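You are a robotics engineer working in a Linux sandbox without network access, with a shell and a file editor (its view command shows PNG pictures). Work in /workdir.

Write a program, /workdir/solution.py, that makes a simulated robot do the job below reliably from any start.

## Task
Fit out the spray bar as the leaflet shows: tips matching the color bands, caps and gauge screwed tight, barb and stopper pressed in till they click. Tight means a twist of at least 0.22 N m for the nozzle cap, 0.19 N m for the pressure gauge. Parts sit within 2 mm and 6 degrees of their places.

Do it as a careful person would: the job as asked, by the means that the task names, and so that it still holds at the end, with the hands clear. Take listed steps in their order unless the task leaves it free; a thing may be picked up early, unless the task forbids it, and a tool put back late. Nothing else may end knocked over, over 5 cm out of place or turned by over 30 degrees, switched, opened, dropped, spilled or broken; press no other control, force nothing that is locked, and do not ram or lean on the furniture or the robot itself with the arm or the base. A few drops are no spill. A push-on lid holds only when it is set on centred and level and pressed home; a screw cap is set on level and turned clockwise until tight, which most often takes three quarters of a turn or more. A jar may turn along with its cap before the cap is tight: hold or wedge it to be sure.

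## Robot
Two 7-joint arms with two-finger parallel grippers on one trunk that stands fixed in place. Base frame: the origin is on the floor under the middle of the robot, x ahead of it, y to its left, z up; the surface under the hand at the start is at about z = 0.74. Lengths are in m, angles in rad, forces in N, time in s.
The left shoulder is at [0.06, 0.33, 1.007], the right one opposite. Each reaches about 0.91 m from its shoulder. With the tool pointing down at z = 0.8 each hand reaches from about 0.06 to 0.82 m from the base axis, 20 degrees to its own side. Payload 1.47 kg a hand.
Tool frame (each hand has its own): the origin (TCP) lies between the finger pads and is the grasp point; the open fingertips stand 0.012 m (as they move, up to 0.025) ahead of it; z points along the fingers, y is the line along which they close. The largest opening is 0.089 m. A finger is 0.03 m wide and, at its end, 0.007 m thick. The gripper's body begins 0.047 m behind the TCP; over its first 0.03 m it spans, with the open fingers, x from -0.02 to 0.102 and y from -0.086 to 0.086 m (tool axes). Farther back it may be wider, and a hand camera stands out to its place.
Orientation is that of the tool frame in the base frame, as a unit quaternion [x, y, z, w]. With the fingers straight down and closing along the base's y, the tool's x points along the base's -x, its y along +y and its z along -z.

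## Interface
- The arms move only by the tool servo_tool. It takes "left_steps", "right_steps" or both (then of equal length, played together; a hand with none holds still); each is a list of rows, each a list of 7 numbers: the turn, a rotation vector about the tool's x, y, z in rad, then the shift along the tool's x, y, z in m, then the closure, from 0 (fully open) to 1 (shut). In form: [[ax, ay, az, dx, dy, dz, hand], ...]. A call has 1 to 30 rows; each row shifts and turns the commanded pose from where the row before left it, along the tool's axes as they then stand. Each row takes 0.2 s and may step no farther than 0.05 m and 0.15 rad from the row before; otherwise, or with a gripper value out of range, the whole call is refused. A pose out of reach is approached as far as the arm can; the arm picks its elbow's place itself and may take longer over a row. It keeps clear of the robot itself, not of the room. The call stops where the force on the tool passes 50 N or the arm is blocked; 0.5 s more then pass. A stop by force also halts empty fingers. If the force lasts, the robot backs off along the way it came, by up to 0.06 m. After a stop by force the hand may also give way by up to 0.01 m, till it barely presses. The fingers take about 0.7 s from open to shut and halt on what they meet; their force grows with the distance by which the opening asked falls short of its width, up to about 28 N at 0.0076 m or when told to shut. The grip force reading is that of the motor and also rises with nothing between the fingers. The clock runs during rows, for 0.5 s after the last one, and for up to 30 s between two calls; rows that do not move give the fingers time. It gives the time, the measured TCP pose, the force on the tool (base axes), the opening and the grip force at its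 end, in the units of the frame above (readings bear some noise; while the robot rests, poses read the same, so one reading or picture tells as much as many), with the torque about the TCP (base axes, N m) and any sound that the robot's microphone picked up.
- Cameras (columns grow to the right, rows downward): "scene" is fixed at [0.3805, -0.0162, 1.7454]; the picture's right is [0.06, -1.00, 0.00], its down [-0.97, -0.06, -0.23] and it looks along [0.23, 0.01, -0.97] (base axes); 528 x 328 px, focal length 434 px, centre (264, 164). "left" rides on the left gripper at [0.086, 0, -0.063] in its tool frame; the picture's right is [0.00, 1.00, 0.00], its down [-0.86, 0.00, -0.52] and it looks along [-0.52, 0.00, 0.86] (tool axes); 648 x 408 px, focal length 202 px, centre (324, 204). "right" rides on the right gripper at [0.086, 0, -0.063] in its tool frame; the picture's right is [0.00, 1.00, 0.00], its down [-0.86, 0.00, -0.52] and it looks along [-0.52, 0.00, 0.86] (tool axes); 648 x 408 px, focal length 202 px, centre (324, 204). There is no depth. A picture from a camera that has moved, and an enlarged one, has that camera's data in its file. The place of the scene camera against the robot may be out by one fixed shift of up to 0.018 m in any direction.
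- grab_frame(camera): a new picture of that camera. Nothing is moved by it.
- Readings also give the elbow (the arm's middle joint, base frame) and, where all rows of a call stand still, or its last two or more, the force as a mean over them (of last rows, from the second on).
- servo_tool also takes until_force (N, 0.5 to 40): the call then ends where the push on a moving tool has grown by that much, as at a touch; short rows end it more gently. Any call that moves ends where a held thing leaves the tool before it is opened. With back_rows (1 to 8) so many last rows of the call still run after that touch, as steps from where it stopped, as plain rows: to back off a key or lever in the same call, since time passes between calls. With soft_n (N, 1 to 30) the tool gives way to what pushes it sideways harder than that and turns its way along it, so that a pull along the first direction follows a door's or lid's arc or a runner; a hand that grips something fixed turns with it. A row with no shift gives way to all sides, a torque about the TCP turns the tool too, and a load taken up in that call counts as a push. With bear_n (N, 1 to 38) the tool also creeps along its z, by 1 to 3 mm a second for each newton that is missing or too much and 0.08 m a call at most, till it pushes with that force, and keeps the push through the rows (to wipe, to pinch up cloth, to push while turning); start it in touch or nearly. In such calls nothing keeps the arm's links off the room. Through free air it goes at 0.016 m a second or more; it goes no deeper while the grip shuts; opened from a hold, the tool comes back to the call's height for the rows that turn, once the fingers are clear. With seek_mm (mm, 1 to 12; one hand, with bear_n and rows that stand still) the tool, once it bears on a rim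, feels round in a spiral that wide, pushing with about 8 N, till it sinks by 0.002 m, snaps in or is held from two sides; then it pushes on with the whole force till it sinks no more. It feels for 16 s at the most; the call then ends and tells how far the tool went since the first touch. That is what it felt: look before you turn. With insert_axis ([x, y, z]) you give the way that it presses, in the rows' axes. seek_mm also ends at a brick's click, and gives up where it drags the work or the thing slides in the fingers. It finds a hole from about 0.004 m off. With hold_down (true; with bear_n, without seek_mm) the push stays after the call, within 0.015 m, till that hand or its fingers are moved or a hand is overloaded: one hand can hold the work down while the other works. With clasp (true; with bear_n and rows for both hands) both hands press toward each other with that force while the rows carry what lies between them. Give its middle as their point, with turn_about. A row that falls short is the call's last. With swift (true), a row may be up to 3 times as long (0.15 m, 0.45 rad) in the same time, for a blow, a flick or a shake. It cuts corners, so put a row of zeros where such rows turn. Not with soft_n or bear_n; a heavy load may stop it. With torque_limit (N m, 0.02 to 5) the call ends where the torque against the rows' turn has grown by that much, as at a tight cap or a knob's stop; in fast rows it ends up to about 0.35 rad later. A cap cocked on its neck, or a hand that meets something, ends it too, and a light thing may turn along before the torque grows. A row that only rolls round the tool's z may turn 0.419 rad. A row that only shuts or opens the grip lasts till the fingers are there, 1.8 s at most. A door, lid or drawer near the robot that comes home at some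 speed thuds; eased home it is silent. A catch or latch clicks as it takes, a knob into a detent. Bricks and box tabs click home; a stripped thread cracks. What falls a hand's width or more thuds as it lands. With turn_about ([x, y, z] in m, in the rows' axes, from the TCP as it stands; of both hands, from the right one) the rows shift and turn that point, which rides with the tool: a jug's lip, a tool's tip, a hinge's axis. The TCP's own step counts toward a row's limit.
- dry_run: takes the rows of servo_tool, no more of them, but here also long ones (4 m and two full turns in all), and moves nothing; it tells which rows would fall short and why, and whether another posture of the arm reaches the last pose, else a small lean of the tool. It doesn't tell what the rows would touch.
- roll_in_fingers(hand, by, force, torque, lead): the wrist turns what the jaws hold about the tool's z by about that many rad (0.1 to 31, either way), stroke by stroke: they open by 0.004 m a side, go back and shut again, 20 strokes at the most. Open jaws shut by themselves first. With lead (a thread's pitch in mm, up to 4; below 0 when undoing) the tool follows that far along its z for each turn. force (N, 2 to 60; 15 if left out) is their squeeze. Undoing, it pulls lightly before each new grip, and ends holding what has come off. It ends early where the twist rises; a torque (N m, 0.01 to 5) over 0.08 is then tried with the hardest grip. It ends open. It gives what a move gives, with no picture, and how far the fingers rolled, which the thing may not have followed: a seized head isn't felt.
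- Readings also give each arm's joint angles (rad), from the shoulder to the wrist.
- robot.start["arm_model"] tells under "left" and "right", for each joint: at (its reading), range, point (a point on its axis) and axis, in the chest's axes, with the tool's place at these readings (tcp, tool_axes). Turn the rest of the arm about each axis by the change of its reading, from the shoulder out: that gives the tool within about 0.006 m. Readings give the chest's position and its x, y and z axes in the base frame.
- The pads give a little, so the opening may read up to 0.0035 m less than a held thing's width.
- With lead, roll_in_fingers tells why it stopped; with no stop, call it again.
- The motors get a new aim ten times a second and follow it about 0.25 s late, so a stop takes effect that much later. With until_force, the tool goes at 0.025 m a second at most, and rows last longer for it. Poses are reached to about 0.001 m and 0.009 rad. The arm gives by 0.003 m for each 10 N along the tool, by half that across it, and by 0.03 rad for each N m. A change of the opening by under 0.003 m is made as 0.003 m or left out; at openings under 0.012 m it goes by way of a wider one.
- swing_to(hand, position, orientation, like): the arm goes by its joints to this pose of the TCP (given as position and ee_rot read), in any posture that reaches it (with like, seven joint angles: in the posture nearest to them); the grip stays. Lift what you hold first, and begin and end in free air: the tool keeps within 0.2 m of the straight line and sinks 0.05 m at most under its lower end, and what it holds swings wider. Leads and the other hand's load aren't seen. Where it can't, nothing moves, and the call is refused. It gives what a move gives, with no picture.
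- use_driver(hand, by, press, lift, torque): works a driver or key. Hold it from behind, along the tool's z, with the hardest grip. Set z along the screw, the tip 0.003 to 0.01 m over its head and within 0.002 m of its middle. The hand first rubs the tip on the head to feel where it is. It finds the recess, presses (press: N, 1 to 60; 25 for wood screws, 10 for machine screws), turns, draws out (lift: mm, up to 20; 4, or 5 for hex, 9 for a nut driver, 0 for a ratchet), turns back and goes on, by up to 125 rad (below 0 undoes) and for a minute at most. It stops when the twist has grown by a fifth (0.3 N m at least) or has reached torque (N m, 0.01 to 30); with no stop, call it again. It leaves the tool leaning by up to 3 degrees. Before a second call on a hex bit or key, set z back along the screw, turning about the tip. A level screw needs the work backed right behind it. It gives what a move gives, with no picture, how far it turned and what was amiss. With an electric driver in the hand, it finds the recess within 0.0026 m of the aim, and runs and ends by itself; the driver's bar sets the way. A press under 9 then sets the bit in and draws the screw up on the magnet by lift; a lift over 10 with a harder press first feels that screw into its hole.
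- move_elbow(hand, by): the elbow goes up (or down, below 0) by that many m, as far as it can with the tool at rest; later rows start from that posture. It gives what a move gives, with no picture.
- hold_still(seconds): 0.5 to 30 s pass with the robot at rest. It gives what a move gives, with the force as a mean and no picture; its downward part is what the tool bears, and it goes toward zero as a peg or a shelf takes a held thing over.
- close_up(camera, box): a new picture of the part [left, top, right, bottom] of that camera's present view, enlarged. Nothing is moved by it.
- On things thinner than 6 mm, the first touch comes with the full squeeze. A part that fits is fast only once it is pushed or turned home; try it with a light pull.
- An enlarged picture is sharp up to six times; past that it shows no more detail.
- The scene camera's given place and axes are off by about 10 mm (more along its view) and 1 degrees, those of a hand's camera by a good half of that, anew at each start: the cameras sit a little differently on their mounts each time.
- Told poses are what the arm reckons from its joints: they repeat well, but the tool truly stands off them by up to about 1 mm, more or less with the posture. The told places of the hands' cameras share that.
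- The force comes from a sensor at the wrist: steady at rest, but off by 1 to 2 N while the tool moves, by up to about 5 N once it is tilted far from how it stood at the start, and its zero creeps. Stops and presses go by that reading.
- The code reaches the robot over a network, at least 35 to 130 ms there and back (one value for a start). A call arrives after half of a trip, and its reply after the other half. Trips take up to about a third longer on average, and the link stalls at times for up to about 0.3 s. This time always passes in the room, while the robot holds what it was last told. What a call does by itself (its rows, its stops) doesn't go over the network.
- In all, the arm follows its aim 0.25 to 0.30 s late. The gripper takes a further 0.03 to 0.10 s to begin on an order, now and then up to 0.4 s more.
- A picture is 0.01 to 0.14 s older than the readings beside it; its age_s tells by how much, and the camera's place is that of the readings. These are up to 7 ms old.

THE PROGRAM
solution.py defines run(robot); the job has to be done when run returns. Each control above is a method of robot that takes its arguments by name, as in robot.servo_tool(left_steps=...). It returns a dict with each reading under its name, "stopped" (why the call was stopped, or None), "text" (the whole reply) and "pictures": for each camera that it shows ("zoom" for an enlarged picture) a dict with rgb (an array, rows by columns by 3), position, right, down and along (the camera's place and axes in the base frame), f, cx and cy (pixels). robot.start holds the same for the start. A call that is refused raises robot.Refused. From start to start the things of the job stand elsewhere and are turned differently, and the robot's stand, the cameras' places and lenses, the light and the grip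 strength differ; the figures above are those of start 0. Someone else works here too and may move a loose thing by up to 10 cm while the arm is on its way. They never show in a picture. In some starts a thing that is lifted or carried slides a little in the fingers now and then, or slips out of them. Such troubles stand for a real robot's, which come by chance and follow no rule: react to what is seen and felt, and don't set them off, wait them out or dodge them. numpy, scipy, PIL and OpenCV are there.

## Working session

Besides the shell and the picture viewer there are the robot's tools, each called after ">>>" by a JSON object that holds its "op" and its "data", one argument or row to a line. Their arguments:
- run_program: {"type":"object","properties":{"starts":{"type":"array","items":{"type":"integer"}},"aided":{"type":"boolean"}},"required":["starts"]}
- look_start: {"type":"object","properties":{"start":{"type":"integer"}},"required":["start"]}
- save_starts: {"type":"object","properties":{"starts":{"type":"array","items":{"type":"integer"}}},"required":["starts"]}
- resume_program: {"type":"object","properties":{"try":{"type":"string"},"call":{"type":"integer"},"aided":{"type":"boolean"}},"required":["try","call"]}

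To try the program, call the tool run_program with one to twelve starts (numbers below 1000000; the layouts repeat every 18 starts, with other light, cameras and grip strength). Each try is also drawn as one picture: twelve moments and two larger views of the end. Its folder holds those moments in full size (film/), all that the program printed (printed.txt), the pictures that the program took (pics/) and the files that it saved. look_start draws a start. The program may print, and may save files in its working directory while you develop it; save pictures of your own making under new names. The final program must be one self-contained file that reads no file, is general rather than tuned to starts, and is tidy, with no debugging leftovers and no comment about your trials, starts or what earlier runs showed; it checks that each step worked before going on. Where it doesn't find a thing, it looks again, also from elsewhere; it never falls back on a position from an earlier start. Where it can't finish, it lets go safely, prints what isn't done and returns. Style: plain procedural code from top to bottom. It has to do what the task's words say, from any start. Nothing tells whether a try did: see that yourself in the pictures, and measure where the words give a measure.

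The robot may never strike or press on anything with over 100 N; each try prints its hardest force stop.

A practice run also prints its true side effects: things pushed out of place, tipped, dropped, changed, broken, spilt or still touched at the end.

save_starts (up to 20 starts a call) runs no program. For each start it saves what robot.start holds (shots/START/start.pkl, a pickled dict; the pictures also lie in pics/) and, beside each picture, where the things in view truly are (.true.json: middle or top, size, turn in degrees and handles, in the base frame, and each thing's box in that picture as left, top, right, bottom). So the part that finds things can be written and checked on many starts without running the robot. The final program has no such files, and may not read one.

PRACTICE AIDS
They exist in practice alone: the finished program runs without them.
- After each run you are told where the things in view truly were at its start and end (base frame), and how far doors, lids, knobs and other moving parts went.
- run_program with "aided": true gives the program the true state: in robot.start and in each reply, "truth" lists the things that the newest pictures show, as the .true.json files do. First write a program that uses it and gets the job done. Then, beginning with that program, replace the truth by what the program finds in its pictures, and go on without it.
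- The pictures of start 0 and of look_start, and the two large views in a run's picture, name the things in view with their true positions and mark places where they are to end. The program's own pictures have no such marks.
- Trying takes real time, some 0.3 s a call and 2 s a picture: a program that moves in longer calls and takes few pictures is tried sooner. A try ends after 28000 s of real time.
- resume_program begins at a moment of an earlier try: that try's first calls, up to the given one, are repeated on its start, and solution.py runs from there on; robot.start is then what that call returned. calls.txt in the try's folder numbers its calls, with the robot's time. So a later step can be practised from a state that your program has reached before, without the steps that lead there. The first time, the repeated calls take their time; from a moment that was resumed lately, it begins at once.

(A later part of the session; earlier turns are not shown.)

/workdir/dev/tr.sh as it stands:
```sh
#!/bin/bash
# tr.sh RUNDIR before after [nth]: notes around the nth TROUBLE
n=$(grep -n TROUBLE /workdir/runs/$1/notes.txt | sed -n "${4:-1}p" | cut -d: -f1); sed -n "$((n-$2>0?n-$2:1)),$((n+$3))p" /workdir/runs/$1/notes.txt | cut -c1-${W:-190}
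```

>>> {"op": "run_program", "data": {
  "starts": [52,53,54,55,56,57,58,59,60,61,62,63]
}}

```text
start 52: the program ran to its end; ended at 1212 s after 861 calls; force stops 0; side effects: none; picture: runs/030_start52/film.png
truly, at the start (base frame, m): tip strainer middle [0.525, 0.132, 0.753], turned -14.0 degrees; tip gasket middle [0.64, 0.22, 0.757], turned -90.0 degrees; green spray tip middle [0.623, -0.326, 0.75], turned -102.0 degrees; tip strainer middle [0.685, 0.309, 0.753], turned 158.0 degrees; tip gasket middle [0.64, 0.17, 0.757], turned -90.0 degrees; yellow spray tip middle [0.77, 0.18, 0.75], turned 150.0 degrees; tip strainer middle [0.436, 0.134, 0.753], turned 77.0 degrees; tip gasket middle [0.64, 0.12, 0.757], turned -90.0 degrees; blue spray tip middle [0.676, -0.127, 0.75], turned 174.0 degrees; tip strainer middle [0.715, -0.055, 0.753], turned 5.0 degrees; tip gasket middle [0.64, 0.07, 0.757], turned -90.0 degrees; red spray tip middle [0.697, 0.063, 0.75], turned -134.0 degrees; nozzle cap middle [0.633, -0.04, 0.749], turned -170.0 degrees; nozzle cap middle [0.607, -0.112, 0.749], turned -162.0 degrees; nozzle cap middle [0.504, -0.173, 0.749], turned -135.0 degrees; nozzle cap middle [0.57, -0.179, 0.749], turned -67.0 degrees
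truly, at the end (base frame, m): tip strainer middle [0.75, -0.16, 0.8], turned -48.0 degrees; tip gasket middle [0.751, -0.01, 0.815], turned -114.0 degrees; green spray tip middle [0.75, -0.01, 0.827], turned -123.0 degrees; tip strainer middle [0.75, -0.01, 0.799], turned 119.0 degrees; tip gasket middle [0.75, -0.085, 0.815], turned -110.0 degrees; yellow spray tip middle [0.75, -0.085, 0.827], turned 79.0 degrees; tip strainer middle [0.75, -0.085, 0.8], turned 54.0 degrees; tip gasket middle [0.75, -0.16, 0.815], turned -122.0 degrees; blue spray tip middle [0.75, -0.16, 0.827], turned 163.0 degrees; tip strainer middle [0.75, -0.235, 0.8], turned 1.0 degrees; tip gasket middle [0.75, -0.235, 0.815], turned -114.0 degrees; red spray tip middle [0.75, -0.235, 0.827], turned -165.0 degrees; nozzle cap middle [0.75, -0.01, 0.816], turned -172.0 degrees; nozzle cap middle [0.607, -0.112, 0.749], turned -162.0 degrees; nozzle cap middle [0.504, -0.173, 0.749], turned -135.0 degrees; nozzle cap middle [0.57, -0.179, 0.749], turned -67.0 degrees
 708 536 the cap is not where it was seen [0.6, -0.1, 0.8]
 824 615 the cap is not where it was seen [0.6, -0.1, 0.8]
 994 728 the cap is not where it was seen [0.6, -0.1, 0.8]
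No cap was found within reach.
Not fitted: cap, cap, cap, gauge, barb, stopper

start 53: the program ran to its end; ended at 1449 s after 1018 calls; force stops 0; side effects: none; picture: runs/030_start53/film.png
truly, at the start (base frame, m): tip strainer middle [0.557, -0.009, 0.753], turned -10.0 degrees; tip gasket middle [0.59, 0.32, 0.757], turned -90.0 degrees; green spray tip middle [0.547, -0.054, 0.75], turned 44.0 degrees; tip strainer middle [0.505, -0.052, 0.753], turned 80.0 degrees; tip gasket middle [0.59, 0.27, 0.757], turned -90.0 degrees; yellow spray tip middle [0.57, -0.108, 0.75], turned -5.0 degrees; tip strainer middle [0.524, 0.407, 0.753], turned 84.0 degrees; tip gasket middle [0.59, 0.22, 0.757], turned -90.0 degrees; blue spray tip middle [0.452, 0.082, 0.75], turned 88.0 degrees; tip strainer middle [0.467, 0.378, 0.753], turned -153.0 degrees; tip gasket middle [0.59, 0.17, 0.757], turned -90.0 degrees; red spray tip middle [0.397, -0.014, 0.75], turned -142.0 degrees; nozzle cap middle [0.751, 0.23, 0.749], turned -100.0 degrees; nozzle cap middle [0.671, 0.364, 0.749], turned -16.0 degrees; nozzle cap middle [0.635, 0.08, 0.749], turned -99.0 degrees; nozzle cap middle [0.493, -0.111, 0.749], turned -6.0 degrees
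truly, at the end (base frame, m): tip strainer middle [0.7, -0.06, 0.8], turned -19.0 degrees; tip gasket middle [0.7, 0.09, 0.815], turned -55.0 degrees; green spray tip middle [0.7, 0.09, 0.827], turned 58.0 degrees; tip strainer middle [0.7, -0.135, 0.8], turned 135.0 degrees; tip gasket middle [0.7, 0.015, 0.815], turned -110.0 degrees; yellow spray tip middle [0.7, 0.015, 0.827], turned 3.0 degrees; tip strainer middle [0.7, 0.09, 0.8], turned 143.0 degrees; tip gasket middle [0.7, -0.06, 0.815], turned -123.0 degrees; blue spray tip middle [0.7, -0.06, 0.827], turned 176.0 degrees; tip strainer middle [0.7, 0.015, 0.8], turned -175.0 degrees; tip gasket middle [0.7, -0.135, 0.815], turned 56.0 degrees; red spray tip middle [0.7, -0.135, 0.827], turned -54.0 degrees; nozzle cap middle [0.7, 0.015, 0.816], turned -123.0 degrees; nozzle cap middle [0.7, 0.09, 0.816], turned -37.0 degrees; nozzle cap middle [0.7, -0.06, 0.816], turned -108.0 degrees; nozzle cap middle [0.7, -0.135, 0.816], turned 3.0 degrees
 466 341 the right arm stopped on its way: stopped in row 17 (right hand): the hel
All parts are fitted.

start 54: the program ran to its end; ended at 1600 s after 1034 calls; force stops 0; side effects: none; picture: runs/030_start54/film.png
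truly, at the start (base frame, m): tip strainer middle [0.646, 0.282, 0.753], turned 162.0 degrees; tip gasket middle [0.59, 0.32, 0.757], turned -90.0 degrees; green spray tip middle [0.619, 0.116, 0.75], turned -31.0 degrees; tip strainer middle [0.475, 0.124, 0.753], turned 178.0 degrees; tip gasket middle [0.59, 0.27, 0.757], turned -90.0 degrees; yellow spray tip middle [0.655, -0.155, 0.75], turned -9.0 degrees; tip strainer middle [0.589, -0.012, 0.753], turned 110.0 degrees; tip gasket middle [0.59, 0.22, 0.757], turned -90.0 degrees; blue spray tip middle [0.609, -0.277, 0.75], turned -86.0 degrees; tip strainer middle [0.393, 0.159, 0.753], turned 21.0 degrees; tip gasket middle [0.59, 0.17, 0.757], turned -90.0 degrees; red spray tip middle [0.551, 0.058, 0.75], turned 166.0 degrees; nozzle cap middle [0.575, -0.066, 0.749], turned -137.0 degrees; nozzle cap middle [0.66, 0.033, 0.749], turned -124.0 degrees; nozzle cap middle [0.74, -0.181, 0.749], turned -105.0 degrees; nozzle cap middle [0.414, -0.31, 0.749], turned 156.0 degrees
truly, at the end (base frame, m): tip strainer middle [0.7, 0.09, 0.8], turned 149.0 degrees; tip gasket middle [0.7, 0.09, 0.815], turned -53.0 degrees; green spray tip middle [0.7, 0.09, 0.827], turned -45.0 degrees; tip strainer middle [0.7, -0.06, 0.8], turned 144.0 degrees; tip gasket middle [0.7, 0.015, 0.815], turned -112.0 degrees; yellow spray tip middle [0.7, 0.015, 0.827], turned 10.0 degrees; tip strainer middle [0.7, -0.135, 0.8], turned 99.0 degrees; tip gasket middle [0.7, -0.06, 0.815], turned -122.0 degrees; blue spray tip middle [0.7, -0.06, 0.827], turned -117.0 degrees; tip strainer middle [0.7, 0.015, 0.8], turned 9.0 degrees; tip gasket middle [0.701, -0.135, 0.815], turned -109.0 degrees; red spray tip middle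 [0.7, -0.135, 0.827], turned 143.0 degrees; nozzle cap middle [0.7, 0.015, 0.816], turned -138.0 degrees; nozzle cap middle [0.7, 0.09, 0.816], turned -96.0 degrees; nozzle cap middle [0.7, -0.135, 0.816], turned -86.0 degrees; nozzle cap middle [0.7, -0.06, 0.816], turned -173.0 degrees
1451 952 the right arm stopped on its way: stopped in row 10 (right hand): the arm
1471 963 the right arm stopped on its way: stopped in row 11 (right hand): the arm
1492 974 the right arm stopped on its way: stopped in row 12 (right hand): the arm
1512 985 the right arm stopped on its way: stopped in row 12 (right hand): the arm
1532 996 the right arm stopped on its way: stopped in row 12 (right hand): the arm
1553 1007 the right arm stopped on its way: stopped in row 12 (right hand): the ar
1572 1018 the right arm stopped on its way: stopped in row 12 (right hand): the ar
1591 1029 the right arm stopped on its way: stopped in row 12 (right hand): the ar
Not fitted: stopper

start 55: the program ran to its end; ended at 1536 s after 1025 calls; force stops 0; side effects: none; picture: runs/030_start55/film.png
truly, at the start (base frame, m): tip strainer middle [0.46, 0.206, 0.753], turned -135.0 degrees; tip gasket middle [0.59, 0.27, 0.757], turned -90.0 degrees; green spray tip middle [0.668, -0.299, 0.75], turned 133.0 degrees; tip strainer middle [0.455, 0.393, 0.753], turned -94.0 degrees; tip gasket middle [0.59, 0.22, 0.757], turned -90.0 degrees; yellow spray tip middle [0.596, -0.002, 0.75], turned -78.0 degrees; tip strainer middle [0.443, 0.025, 0.753], turned -95.0 degrees; tip gasket middle [0.587, 0.145, 0.748], turned -94.0 degrees; blue spray tip middle [0.485, 0.022, 0.75], turned 100.0 degrees; tip strainer middle [0.603, -0.179, 0.753], turned 138.0 degrees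; tip gasket middle [0.59, 0.12, 0.757], turned -90.0 degrees; red spray tip middle [0.627, -0.284, 0.75], turned -70.0 degrees; nozzle cap middle [0.735, -0.22, 0.749], turned -162.0 degrees; nozzle cap middle [0.67, 0.281, 0.749], turned 33.0 degrees; nozzle cap middle [0.38, -0.194, 0.749], turned -102.0 degrees; nozzle cap middle [0.47, -0.055, 0.749], turned -165.0 degrees
truly, at the end (base frame, m): tip strainer middle [0.7, -0.035, 0.8], turned -173.0 degrees; tip gasket middle [0.701, 0.04, 0.815], turned -111.0 degrees; green spray tip middle [0.7, 0.04, 0.827], turned -90.0 degrees; tip strainer middle [0.7, 0.04, 0.8], turned -15.0 degrees; tip gasket middle [0.7, -0.035, 0.815], turned -123.0 degrees; yellow spray tip middle [0.7, -0.035, 0.827], turned -89.0 degrees; tip strainer middle [0.7, -0.11, 0.799], turned -66.0 degrees; tip gasket middle [0.7, -0.11, 0.815], turned -163.0 degrees; blue spray tip middle [0.7, -0.11, 0.827], turned 128.0 degrees; tip strainer middle [0.7, -0.185, 0.8], turned 164.0 degrees; tip gasket middle [0.7, -0.185, 0.815], turned -120.0 degrees; red spray tip middle [0.7, -0.185, 0.827], turned -31.0 degrees; nozzle cap middle [0.7, -0.185, 0.816], turned 27.0 degrees; nozzle cap middle [0.7, 0.04, 0.816], turned 12.0 degrees; nozzle cap middle [0.7, -0.11, 0.816], turned -77.0 degrees; nozzle cap middle [0.7, -0.035, 0.816], turned -115.0 degrees
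  92 57 the right arm does not reach its pose [0.4, 0.4, 0.9]
All parts are fitted.

start 56: the program ran to its end; ended at 1600 s after 1098 calls; force stops 0; side effects: none; picture: runs/030_start56/film.png
truly, at the start (base frame, m): tip strainer middle [0.428, -0.003, 0.753], turned -140.0 degrees; tip gasket middle [0.64, 0.22, 0.757], turned -90.0 degrees; green spray tip middle [0.595, -0.093, 0.75], turned 56.0 degrees; tip strainer middle [0.603, 0.133, 0.753], turned -91.0 degrees; tip gasket middle [0.64, 0.17, 0.757], turned -90.0 degrees; yellow spray tip middle [0.609, 0.343, 0.75], turned 11.0 degrees; tip strainer middle [0.498, 0.175, 0.753], turned -131.0 degrees; tip gasket middle [0.64, 0.12, 0.757], turned -90.0 degrees; blue spray tip middle [0.607, -0.015, 0.75], turned -178.0 degrees; tip strainer middle [0.769, 0.184, 0.753], turned 23.0 degrees; tip gasket middle [0.64, 0.07, 0.757], turned -90.0 degrees; red spray tip middle [0.646, -0.075, 0.75], turned 79.0 degrees; nozzle cap middle [0.519, -0.2, 0.749], turned -18.0 degrees; nozzle cap middle [0.689, -0.276, 0.749], turned -79.0 degrees; nozzle cap middle [0.617, -0.227, 0.749], turned -43.0 degrees; nozzle cap middle [0.48, -0.388, 0.749], turned 149.0 degrees
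truly, at the end (base frame, m): tip strainer middle [0.75, -0.16, 0.8], turned 111.0 degrees; tip gasket middle [0.75, -0.01, 0.815], turned -112.0 degrees; green spray tip middle [0.75, -0.01, 0.827], turned 52.0 degrees; tip strainer middle [0.75, -0.085, 0.8], turned -108.0 degrees; tip gasket middle [0.75, -0.085, 0.815], turned -113.0 degrees; yellow spray tip middle [0.751, -0.085, 0.827], turned -23.0 degrees; tip strainer middle [0.75, -0.235, 0.799], turned 94.0 degrees; tip gasket middle [0.75, -0.16, 0.815], turned -123.0 degrees; blue spray tip middle [0.75, -0.16, 0.827], turned 161.0 degrees; tip strainer middle [0.75, -0.01, 0.799], turned -71.0 degrees; tip gasket middle [0.751, -0.235, 0.815], turned -112.0 degrees; red spray tip middle [0.75, -0.235, 0.827], turned 67.0 degrees; nozzle cap middle [0.75, -0.01, 0.816], turned 0.0 degrees; nozzle cap middle [0.75, -0.16, 0.816], turned -68.0 degrees; nozzle cap middle [0.75, -0.085, 0.816], turned -3.0 degrees; nozzle cap middle [0.75, -0.235, 0.816], turned 54.0 degrees
 134 100 the strainer is not where it was seen [0.5, 0.1, 0.8]
All parts are fitted.

start 57: the program ran to its end; ended at 1402 s after 936 calls; force stops 0; side effects: none; picture: runs/030_start57/film.png
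truly, at the start (base frame, m): tip strainer middle [0.44, 0.059, 0.753], turned 179.0 degrees; tip gasket middle [0.59, 0.12, 0.757], turned -90.0 degrees; green spray tip middle [0.635, -0.416, 0.75], turned -43.0 degrees; tip strainer middle [0.58, -0.141, 0.753], turned 83.0 degrees; tip gasket middle [0.595, 0.087, 0.748], turned -89.0 degrees; yellow spray tip middle [0.37, -0.054, 0.75], turned 148.0 degrees; tip strainer middle [0.649, -0.216, 0.753], turned 147.0 degrees; tip gasket middle [0.59, 0.02, 0.757], turned -90.0 degrees; blue spray tip middle [0.662, -0.124, 0.75], turned 64.0 degrees; tip strainer middle [0.437, -0.361, 0.753], turned -60.0 degrees; tip gasket middle [0.591, -0.043, 0.753], turned -102.0 degrees; red spray tip middle [0.449, -0.178, 0.75], turned 133.0 degrees; nozzle cap middle [0.732, 0.137, 0.749], turned 24.0 degrees; nozzle cap middle [0.657, -0.363, 0.749], turned -63.0 degrees; nozzle cap middle [0.678, -0.519, 0.749], turned -93.0 degrees; nozzle cap middle [0.519, -0.175, 0.749], turned -166.0 degrees
truly, at the end (base frame, m): tip strainer middle [0.7, -0.11, 0.799], turned 100.0 degrees; tip gasket middle [0.7, -0.11, 0.815], turned -114.0 degrees; green spray tip middle [0.7, -0.11, 0.827], turned -15.0 degrees; tip strainer middle [0.7, -0.185, 0.8], turned 118.0 degrees; tip gasket middle [0.701, -0.185, 0.815], turned -149.0 degrees; yellow spray tip middle [0.7, -0.185, 0.827], turned -132.0 degrees; tip strainer middle [0.7, -0.26, 0.8], turned 143.0 degrees; tip gasket middle [0.7, -0.26, 0.815], turned -111.0 degrees; blue spray tip middle [0.7, -0.26, 0.827], turned -113.0 degrees; tip strainer middle [0.7, -0.335, 0.8], turned 158.0 degrees; tip gasket middle [0.7, -0.334, 0.815], turned -26.0 degrees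; red spray tip middle [0.7, -0.335, 0.827], turned 3.0 degrees; nozzle cap middle [0.7, -0.11, 0.816], turned 10.0 degrees; nozzle cap middle [0.7, -0.26, 0.816], turned -55.0 degrees; nozzle cap middle [0.7, -0.335, 0.816], turned -74.0 degrees; nozzle cap middle [0.7, -0.185, 0.816], turned -99.0 degrees
All parts are fitted.

start 58: the program ran to its end; ended at 748 s after 517 calls; force stops 0; side effects: none; picture: runs/030_start58/film.png
truly, at the start (base frame, m): tip strainer middle [0.728, 0.3, 0.753], turned 90.0 degrees; tip gasket middle [0.64, 0.27, 0.757], turned -90.0 degrees; green spray tip middle [0.699, 0.12, 0.75], turned 131.0 degrees; tip strainer middle [0.696, -0.008, 0.753], turned 94.0 degrees; tip gasket middle [0.64, 0.22, 0.757], turned -90.0 degrees; yellow spray tip middle [0.696, 0.226, 0.75], turned -102.0 degrees; tip strainer middle [0.423, 0.302, 0.753], turned 77.0 degrees; tip gasket middle [0.64, 0.17, 0.757], turned -90.0 degrees; blue spray tip middle [0.658, -0.095, 0.75], turned -37.0 degrees; tip strainer middle [0.575, 0.044, 0.753], turned 90.0 degrees; tip gasket middle [0.64, 0.12, 0.757], turned -90.0 degrees; red spray tip middle [0.677, 0.059, 0.75], turned 92.0 degrees; nozzle cap middle [0.429, 0.053, 0.749], turned -101.0 degrees; nozzle cap middle [0.516, 0.005, 0.749], turned 83.0 degrees; nozzle cap middle [0.49, -0.313, 0.749], turned -86.0 degrees; nozzle cap middle [0.605, -0.082, 0.749], turned 45.0 degrees
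truly, at the end (base frame, m): tip strainer middle [0.75, -0.035, 0.8], turned 59.0 degrees; tip gasket middle [0.75, 0.04, 0.816], turned -98.0 degrees; green spray tip middle [0.699, 0.12, 0.75], turned 131.0 degrees; tip strainer middle [0.75, -0.185, 0.8], turned 79.0 degrees; tip gasket middle [0.727, -0.046, 0.742], turned 3.0 degrees; yellow spray tip middle [0.696, 0.226, 0.75], turned -102.0 degrees; tip strainer middle [0.75, 0.04, 0.8], turned 45.0 degrees; tip gasket middle [0.751, -0.035, 0.815], turned -107.0 degrees; blue spray tip middle [0.658, -0.095, 0.75], turned -37.0 degrees; tip strainer middle [0.75, -0.11, 0.8], turned 75.0 degrees; tip gasket middle [0.75, -0.11, 0.816], turned -111.0 degrees; red spray tip middle [0.677, 0.059, 0.75], turned 92.0 degrees; nozzle cap middle [0.429, 0.053, 0.749], turned -101.0 degrees; nozzle cap middle [0.516, 0.005, 0.749], turned 83.0 degrees; nozzle cap middle [0.49, -0.313, 0.749], turned -86.0 degrees; nozzle cap middle [0.605, -0.082, 0.749], turned 45.0 degrees
 333 254 the left arm stopped on its way: stopped in row 16 (left hand): the held 
No gasket was found within reach.
Not fitted: gasket, green tip, yellow tip, blue tip, red tip, cap, cap, cap, cap, gauge, barb, stopper

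start 59: the program ran to its end; ended at 1505 s after 1062 calls; force stops 0; side effects: none; picture: runs/030_start59/film.png
truly, at the start (base frame, m): tip strainer middle [0.668, 0.366, 0.753], turned 147.0 degrees; tip gasket middle [0.59, 0.27, 0.757], turned -90.0 degrees; green spray tip middle [0.582, -0.401, 0.75], turned -69.0 degrees; tip gasket middle [0.596, 0.235, 0.748], turned -94.0 degrees; yellow spray tip middle [0.415, 0.085, 0.75], turned 106.0 degrees; tip strainer middle [0.441, 0.013, 0.753], turned -180.0 degrees; tip gasket middle [0.587, 0.153, 0.748], turned -91.0 degrees; blue spray tip middle [0.628, 0.048, 0.75], turned 49.0 degrees; tip strainer middle [0.49, -0.215, 0.753], turned 66.0 degrees; tip gasket middle [0.59, 0.12, 0.757], turned -90.0 degrees; red spray tip middle [0.557, -0.076, 0.75], turned -49.0 degrees; nozzle cap middle [0.574, -0.023, 0.749], turned -113.0 degrees; nozzle cap middle [0.704, -0.312, 0.749], turned -140.0 degrees; nozzle cap middle [0.497, -0.111, 0.749], turned 109.0 degrees; nozzle cap middle [0.502, -0.05, 0.749], turned 109.0 degrees; hose barb middle [0.4, -0.053, 0.752], turned 41.0 degrees
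truly, at the end (base frame, m): tip strainer middle [0.7, 0.04, 0.8], turned 128.0 degrees; tip gasket middle [0.7, -0.034, 0.815], turned -123.0 degrees; green spray tip middle [0.7, 0.04, 0.827], turned 30.0 degrees; tip gasket middle [0.7, 0.04, 0.815], turned -121.0 degrees; yellow spray tip middle [0.7, -0.035, 0.827], turned 121.0 degrees; tip strainer middle [0.7, -0.035, 0.8], turned 114.0 degrees; tip gasket middle [0.7, -0.185, 0.815], turned -163.0 degrees; blue spray tip middle [0.7, -0.11, 0.827], turned 38.0 degrees; tip strainer middle [0.7, -0.11, 0.8], turned 90.0 degrees; tip gasket middle [0.7, -0.11, 0.815], turned -109.0 degrees; red spray tip middle [0.7, -0.185, 0.827], turned -112.0 degrees; nozzle cap middle [0.7, 0.04, 0.816], turned -113.0 degrees; nozzle cap middle [0.7, -0.185, 0.816], turned -49.0 degrees; nozzle cap middle [0.7, -0.11, 0.816], turned 129.0 degrees; nozzle cap middle [0.7, -0.035, 0.816], turned 117.0 degrees; hose barb middle [0.7, 0.185, 0.817], turned -168.0 degrees
 336 236 the right arm stopped on its way: stopped in row 11 (right hand): the hel
All parts are fitted.

start 60: the program ran to its end; ended at 1362 s after 949 calls; force stops 1, the hardest at 50 N; side effects: none; picture: runs/030_start60/film.png
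truly, at the start (base frame, m): tip strainer middle [0.523, 0.065, 0.753], turned 131.0 degrees; tip gasket middle [0.589, 0.333, 0.753], turned -102.0 degrees; green spray tip middle [0.631, -0.056, 0.75], turned -106.0 degrees; tip strainer middle [0.554, 0.308, 0.753], turned -178.0 degrees; tip gasket middle [0.595, 0.285, 0.748], turned -95.0 degrees; yellow spray tip middle [0.612, -0.127, 0.75], turned 89.0 degrees; tip strainer middle [0.523, 0.112, 0.753], turned 152.0 degrees; tip gasket middle [0.591, 0.237, 0.748], turned -78.0 degrees; blue spray tip middle [0.444, 0.042, 0.75], turned 9.0 degrees; tip strainer middle [0.416, 0.283, 0.753], turned 115.0 degrees; tip gasket middle [0.59, 0.17, 0.757], turned -90.0 degrees; red spray tip middle [0.568, 0.06, 0.75], turned 177.0 degrees; nozzle cap middle [0.75, 0.246, 0.749], turned 131.0 degrees; nozzle cap middle [0.446, 0.204, 0.749], turned -132.0 degrees; nozzle cap middle [0.553, -0.011, 0.749], turned 100.0 degrees; nozzle cap middle [0.456, -0.379, 0.749], turned -47.0 degrees
truly, at the end (base frame, m): tip strainer middle [0.7, -0.135, 0.8], turned 120.0 degrees; tip gasket middle [0.701, 0.09, 0.815], turned 143.0 degrees; green spray tip middle [0.7, 0.09, 0.827], turned -97.0 degrees; tip strainer middle [0.7, 0.09, 0.8], turned 159.0 degrees; tip gasket middle [0.7, 0.015, 0.815], turned 176.0 degrees; yellow spray tip middle [0.7, 0.015, 0.827], turned 98.0 degrees; tip strainer middle [0.7, -0.06, 0.799], turned 125.0 degrees; tip gasket middle [0.7, -0.135, 0.815], turned 158.0 degrees; blue spray tip middle [0.7, -0.06, 0.827], turned 95.0 degrees; tip strainer middle [0.7, 0.015, 0.799], turned 83.0 degrees; tip gasket middle [0.7, -0.06, 0.815], turned -63.0 degrees; red spray tip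 middle [0.7, -0.135, 0.827], turned 165.0 degrees; nozzle cap middle [0.7, 0.09, 0.816], turned 112.0 degrees; nozzle cap middle [0.7, 0.015, 0.816], turned -161.0 degrees; nozzle cap middle [0.7, -0.06, 0.816], turned 89.0 degrees; nozzle cap middle [0.7, -0.135, 0.816], turned -28.0 degrees
All parts are fitted.

start 61: the program ran to its end; ended at 1496 s after 1070 calls; force stops 0; side effects: none; picture: runs/030_start61/film.png
truly, at the start (base frame, m): tip strainer middle [0.381, 0.036, 0.753], turned 125.0 degrees; tip gasket middle [0.596, 0.333, 0.753], turned -75.0 degrees; green spray tip middle [0.46, -0.103, 0.75], turned -15.0 degrees; tip strainer middle [0.586, 0.395, 0.753], turned 31.0 degrees; tip gasket middle [0.59, 0.27, 0.757], turned -90.0 degrees; yellow spray tip middle [0.562, 0.107, 0.75], turned 58.0 degrees; tip strainer middle [0.369, -0.012, 0.753], turned -134.0 degrees; tip gasket middle [0.59, 0.22, 0.757], turned -90.0 degrees; blue spray tip middle [0.608, 0.091, 0.75], turned 65.0 degrees; tip strainer middle [0.45, 0.37, 0.753], turned -83.0 degrees; tip gasket middle [0.59, 0.17, 0.757], turned -90.0 degrees; red spray tip middle [0.589, -0.046, 0.75], turned 106.0 degrees; nozzle cap middle [0.666, 0.249, 0.749], turned -136.0 degrees; nozzle cap middle [0.531, -0.004, 0.749], turned -172.0 degrees; nozzle cap middle [0.626, -0.291, 0.749], turned -164.0 degrees; nozzle cap middle [0.648, -0.024, 0.749], turned -46.0 degrees
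truly, at the end (base frame, m): tip strainer middle [0.7, -0.06, 0.8], turned 172.0 degrees; tip gasket middle [0.7, 0.09, 0.815], turned -174.0 degrees; green spray tip middle [0.7, 0.09, 0.827], turned 11.0 degrees; tip strainer middle [0.7, 0.09, 0.8], turned 58.0 degrees; tip gasket middle [0.7, 0.015, 0.815], turned -113.0 degrees; yellow spray tip middle [0.7, 0.015, 0.827], turned 99.0 degrees; tip strainer middle [0.7, -0.135, 0.8], turned -62.0 degrees; tip gasket middle [0.7, -0.06, 0.815], turned -124.0 degrees; blue spray tip middle [0.7, -0.06, 0.827], turned 39.0 degrees; tip strainer middle [0.7, 0.015, 0.8], turned -92.0 degrees; tip gasket middle [0.7, -0.135, 0.815], turned -111.0 degrees; red spray tip middle [0.7, -0.135, 0.827], turned 95.0 degrees; nozzle cap middle [0.7, 0.09, 0.816], turned -148.0 degrees; nozzle cap middle [0.7, 0.015, 0.816], turned -166.0 degrees; nozzle cap middle [0.7, -0.135, 0.816], turned -116.0 degrees; nozzle cap middle [0.7, -0.06, 0.816], turned -76.0 degrees
 581 451 the jaws did not shut on the blue tip [0.6, 0.1, 0.8]
All parts are fitted.

start 62: the program ran to its end; ended at 1452 s after 974 calls; force stops 0; side effects: none; picture: runs/030_start62/film.png
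truly, at the start (base frame, m): tip strainer middle [0.47, 0.239, 0.753], turned 96.0 degrees; tip gasket middle [0.64, 0.27, 0.757], turned -90.0 degrees; green spray tip middle [0.472, 0.113, 0.75], turned 144.0 degrees; tip strainer middle [0.665, -0.031, 0.753], turned -53.0 degrees; tip gasket middle [0.64, 0.22, 0.757], turned -90.0 degrees; yellow spray tip middle [0.512, 0.059, 0.75], turned -19.0 degrees; tip strainer middle [0.797, -0.01, 0.753], turned 180.0 degrees; tip gasket middle [0.64, 0.17, 0.757], turned -90.0 degrees; blue spray tip middle [0.621, -0.093, 0.75], turned 109.0 degrees; tip strainer middle [0.705, -0.128, 0.753], turned -31.0 degrees; tip gasket middle [0.64, 0.12, 0.757], turned -90.0 degrees; red spray tip middle [0.385, 0.096, 0.75], turned 26.0 degrees; nozzle cap middle [0.689, 0.04, 0.749], turned -127.0 degrees; nozzle cap middle [0.716, -0.019, 0.749], turned 95.0 degrees; nozzle cap middle [0.644, -0.265, 0.749], turned -51.0 degrees; nozzle cap middle [0.627, 0.028, 0.749], turned -59.0 degrees
truly, at the end (base frame, m): tip strainer middle [0.75, 0.04, 0.8], turned 78.0 degrees; tip gasket middle [0.75, 0.04, 0.815], turned -95.0 degrees; green spray tip middle [0.75, 0.04, 0.827], turned 123.0 degrees; tip strainer middle [0.75, -0.035, 0.8], turned -61.0 degrees; tip gasket middle [0.75, -0.035, 0.815], turned -109.0 degrees; yellow spray tip middle [0.75, -0.035, 0.827], turned -40.0 degrees; tip strainer middle [0.75, -0.185, 0.8], turned 131.0 degrees; tip gasket middle [0.75, -0.11, 0.815], turned -100.0 degrees; blue spray tip middle [0.75, -0.11, 0.827], turned 107.0 degrees; tip strainer middle [0.75, -0.11, 0.8], turned -14.0 degrees; tip gasket middle [0.75, -0.185, 0.815], turned -119.0 degrees; red spray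 tip middle [0.75, -0.185, 0.827], turned 37.0 degrees; nozzle cap middle [0.75, 0.04, 0.816], turned -128.0 degrees; nozzle cap middle [0.75, -0.185, 0.816], turned 105.0 degrees; nozzle cap middle [0.75, -0.11, 0.816], turned -41.0 degrees; nozzle cap middle [0.75, -0.035, 0.816], turned -69.0 degrees
All parts are fitted.

start 63: the program ran to its end; ended at 1287 s after 906 calls; force stops 0; side effects: none; picture: runs/030_start63/film.png
truly, at the start (base frame, m): tip strainer middle [0.546, -0.047, 0.753], turned 143.0 degrees; tip gasket middle [0.59, 0.27, 0.757], turned -90.0 degrees; green spray tip middle [0.619, -0.069, 0.75], turned 53.0 degrees; tip strainer middle [0.48, 0.1, 0.753], turned -104.0 degrees; tip gasket middle [0.59, 0.22, 0.757], turned -90.0 degrees; yellow spray tip middle [0.536, 0.361, 0.75], turned -79.0 degrees; tip strainer middle [0.627, -0.206, 0.753], turned 100.0 degrees; tip gasket middle [0.588, 0.157, 0.753], turned -78.0 degrees; blue spray tip middle [0.4, -0.357, 0.75], turned -108.0 degrees; tip strainer middle [0.624, 0.356, 0.753], turned -111.0 degrees; tip gasket middle [0.59, 0.12, 0.757], turned -90.0 degrees; red spray tip middle [0.431, -0.307, 0.75], turned 128.0 degrees; nozzle cap middle [0.793, 0.169, 0.749], turned -136.0 degrees; nozzle cap middle [0.418, 0.033, 0.749], turned -7.0 degrees; nozzle cap middle [0.754, -0.299, 0.749], turned -146.0 degrees; nozzle cap middle [0.431, -0.044, 0.749], turned 32.0 degrees
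truly, at the end (base frame, m): tip strainer middle [0.7, -0.11, 0.8], turned 100.0 degrees; tip gasket middle [0.701, 0.04, 0.815], turned -115.0 degrees; green spray tip middle [0.7, 0.04, 0.827], turned 48.0 degrees; tip strainer middle [0.7, -0.035, 0.8], turned -123.0 degrees; tip gasket middle [0.7, -0.035, 0.815], turned -126.0 degrees; yellow spray tip middle [0.7, -0.035, 0.827], turned -31.0 degrees; tip strainer middle [0.7, -0.185, 0.799], turned 101.0 degrees; tip gasket middle [0.7, -0.11, 0.815], turned -137.0 degrees; blue spray tip middle [0.7, -0.11, 0.827], turned -80.0 degrees; tip strainer middle [0.7, 0.04, 0.799], turned -155.0 degrees; tip gasket middle [0.7, -0.185, 0.815], turned -121.0 degrees; red spray tip middle [0.7, -0.185, 0.827], turned 146.0 degrees; nozzle cap middle [0.7, 0.04, 0.816], turned -149.0 degrees; nozzle cap middle [0.7, -0.035, 0.816], turned -88.0 degrees; nozzle cap middle [0.7, -0.185, 0.816], turned -121.0 degrees; nozzle cap middle [0.7, -0.11, 0.816], turned 109.0 degrees
No gauge was found within reach.
Not fitted: gauge, barb, stopper
```

```bash
cd /workdir; W=150 dev/tr.sh 030_start52 4 22; echo; grep -h "DRY\|REFUSED\|SHORT" runs/030_*/notes.txt | cut -c1-200 | head -20
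```

```text
 696 524 sits red tip [0.4, -0.1, 1.1] 0.72
 703 531 close []
 703 531 PLAN cap [606.8, -112.0] 0  right 1.14 [20.0, 30.0, 20.0, 30.0] 1.5 0.0 0.76
 708 536 hover cap [0.3, -0.2, 0.0] 0.0
 708 536 TROUBLE the cap is not where it was seen [0.6, -0.1, 0.8]
 717 543 sits cap [0.9, -1.5, -0.3] 0.13
 760 573 TROUBLE none cap None
 820 610 close [('cap', 0.42)]
 820 610 PLAN cap [632.4, -40.1] 0  right 1.15 [30.0, 30.0, 20.0, 30.0] 1.5 0.0 0.76
 824 615 hover cap [0.4, 0.0, 0.0] 0.0
 824 615 TROUBLE the cap is not where it was seen [0.6, -0.1, 0.8]
 832 622 sits cap [2.1, -1.1, -0.1] 0.17
 887 659 close [('cap', 0.75)]
 887 659 PLAN cap [632.0, -39.2] 0  left 1.14 [-30.0, 30.0, -30.0, 30.0] 1.5 0.0 0.76
 891 664 hover cap [0.8, -0.5, 0.0] 0.89
 896 666 down False [-0.1, -0.7, -0.1] [0.2, -0.9, 0.0]
 898 668 shut 33.2 28.1 [0.1, -0.8, 0.0]
 903 674 held cap [0.7, -0.1] 0.7 slid [-0.6, 0.0, -1.5] 3.41 0.79 33.2
 903 675 port green tip [0.1, 0.5] 0.79
 912 680 feed [0.0, 0.0] True 8.0 -6.19 [0.3, -0.1] [1.1, -1.4, 0.6]
 916 683 turn 50.22 -2.4 10.41 [1.4, -1.9, 3.5] 0.02 False 
 931 690 turn 160.15 -0.3 8.3 [5.2, -1.3, 1.4] 0.03 False 
 944 697 turn 270.09 -4.1 12.11 [0.5, -1.7, 3.1] 0.0 False 
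 956 704 pull [35.8]
 957 705 turn 365.23 -2.6 10.6 [2.0, -2.2, 0.2] 0.23 True 
 965 710 pull [49.3]
 966 711 turn 371.74 -1.6 9.6 [0.1, -0.9, 0.4] 0.26 True 

  77 51 SHORT [-0.8, 0.0, 1.1] [1.3, 1.0, -0.1, 1.0, 0.1, 0.5, 0.1]
  80 52 SHORT [3.4, 1.8, 9.5] [1.3, -0.1, -0.2, 2.2, -0.1, 0.5, 0.2]
  85 54 SHORT [-0.7, 0.0, 1.2] [1.3, 1.0, -0.2, 1.0, 0.1, 0.5, 0.1]
  88 55 SHORT [2.9, 1.4, 9.6] [1.4, -0.1, -0.2, 2.2, -0.1, 0.6, 0.2]
  92 57 SHORT [-0.1, -0.8, 0.7] [1.3, 1.0, -0.1, 1.0, 0.1, 0.5, 0.1]
  98 60 SHORT [2.8, 2.5, 19.0] [1.4, -0.1, -0.2, 2.2, -0.1, 0.6, 0.2]
```

```bash
cd /workdir && W=250 dev/tr.sh 030_start54 4 6; echo; W=150 dev/tr.sh 030_start63 3 12; echo; W=150 dev/tr.sh 030_start55 8 3
```

```text
1422 935 sits barb [0.4, -0.3, 1.6] 0.97
1433 944 bear 25.0 {'soft_n': 3.0} 3.1 [-0.3, -0.2, -1.2] [-2.4, 2.1, 24.5] 0.0 snap 
1435 945 bear 2.0 {'soft_n': 3.0} 2.2 [-1.8, 0.4, -1.1] [1.9, -0.3, 2.1] 0.0  
1435 945 tamp 2.92 1.72 [-1.7, 0.3] [20.0, 30.0] snap
1451 952 TROUBLE the right arm stopped on its way: stopped in row 10 (right hand): the arm was blocked (forearm on something outside); the commanded pose is now the measured one [0.3, -0.2, 0.9]
1463 960 sits stopper [2.1, 0.5, 0.3] 0.0
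1471 963 TROUBLE the right arm stopped on its way: stopped in row 11 (right hand): the arm was blocked (forearm on something outside); the commanded pose is now the measured one [0.2, -0.3, 0.9]
1483 971 sits stopper [2.3, 0.7, 0.2] 0.0
1492 974 TROUBLE the right arm stopped on its way: stopped in row 12 (right hand): the arm was blocked; the commanded pose is now the measured one [0.2, -0.3, 0.9]
1504 982 sits stopper [2.3, 0.9, 0.2] 0.0
1512 985 TROUBLE the right arm stopped on its way: stopped in row 12 (right hand): the arm was blocked (forearm on something outside); the commanded pose is now the measured one [0.2, -0.3, 0.9]

1031 739 set [1.3, -0.7, 1.0] [0.3, -0.3, 0.0]
1045 748 close [('strainer', 0.52)]
1062 758 close [('barb', 0.73)]
1062 758 TROUBLE none gauge None
1119 796 close [('strainer', 0.52)]
1135 806 close [('barb', 0.72)]
1135 806 TROUBLE none gauge None
1187 843 close [('strainer', 0.51)]
1203 853 close [('barb', 0.74)]
1203 853 TROUBLE none gauge None
1261 891 close [('strainer', 0.54)]
1278 901 close [('barb', 0.73)]
1278 901 TROUBLE none gauge None

  77 51 SHORT [-0.8, 0.0, 1.1] [1.3, 1.0, -0.1, 1.0, 0.1, 0.5, 0.1]
  80 52 SHORT [3.4, 1.8, 9.5] [1.3, -0.1, -0.2, 2.2, -0.1, 0.5, 0.2]
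  85 54 SHORT [-0.7, 0.0, 1.2] [1.3, 1.0, -0.2, 1.0, 0.1, 0.5, 0.1]
  88 55 SHORT [2.9, 1.4, 9.6] [1.4, -0.1, -0.2, 2.2, -0.1, 0.6, 0.2]
  92 57 SHORT [-0.1, -0.8, 0.7] [1.3, 1.0, -0.1, 1.0, 0.1, 0.5, 0.1]
  92 57 TROUBLE the right arm does not reach its pose [0.4, 0.4, 0.9]
  98 60 SHORT [2.8, 2.5, 19.0] [1.4, -0.1, -0.2, 2.2, -0.1, 0.6, 0.2]
 105 65 sits strainer [1.4, 0.2, 0.0] 0.12
 168 103 close [('strainer', 0.83)]
```

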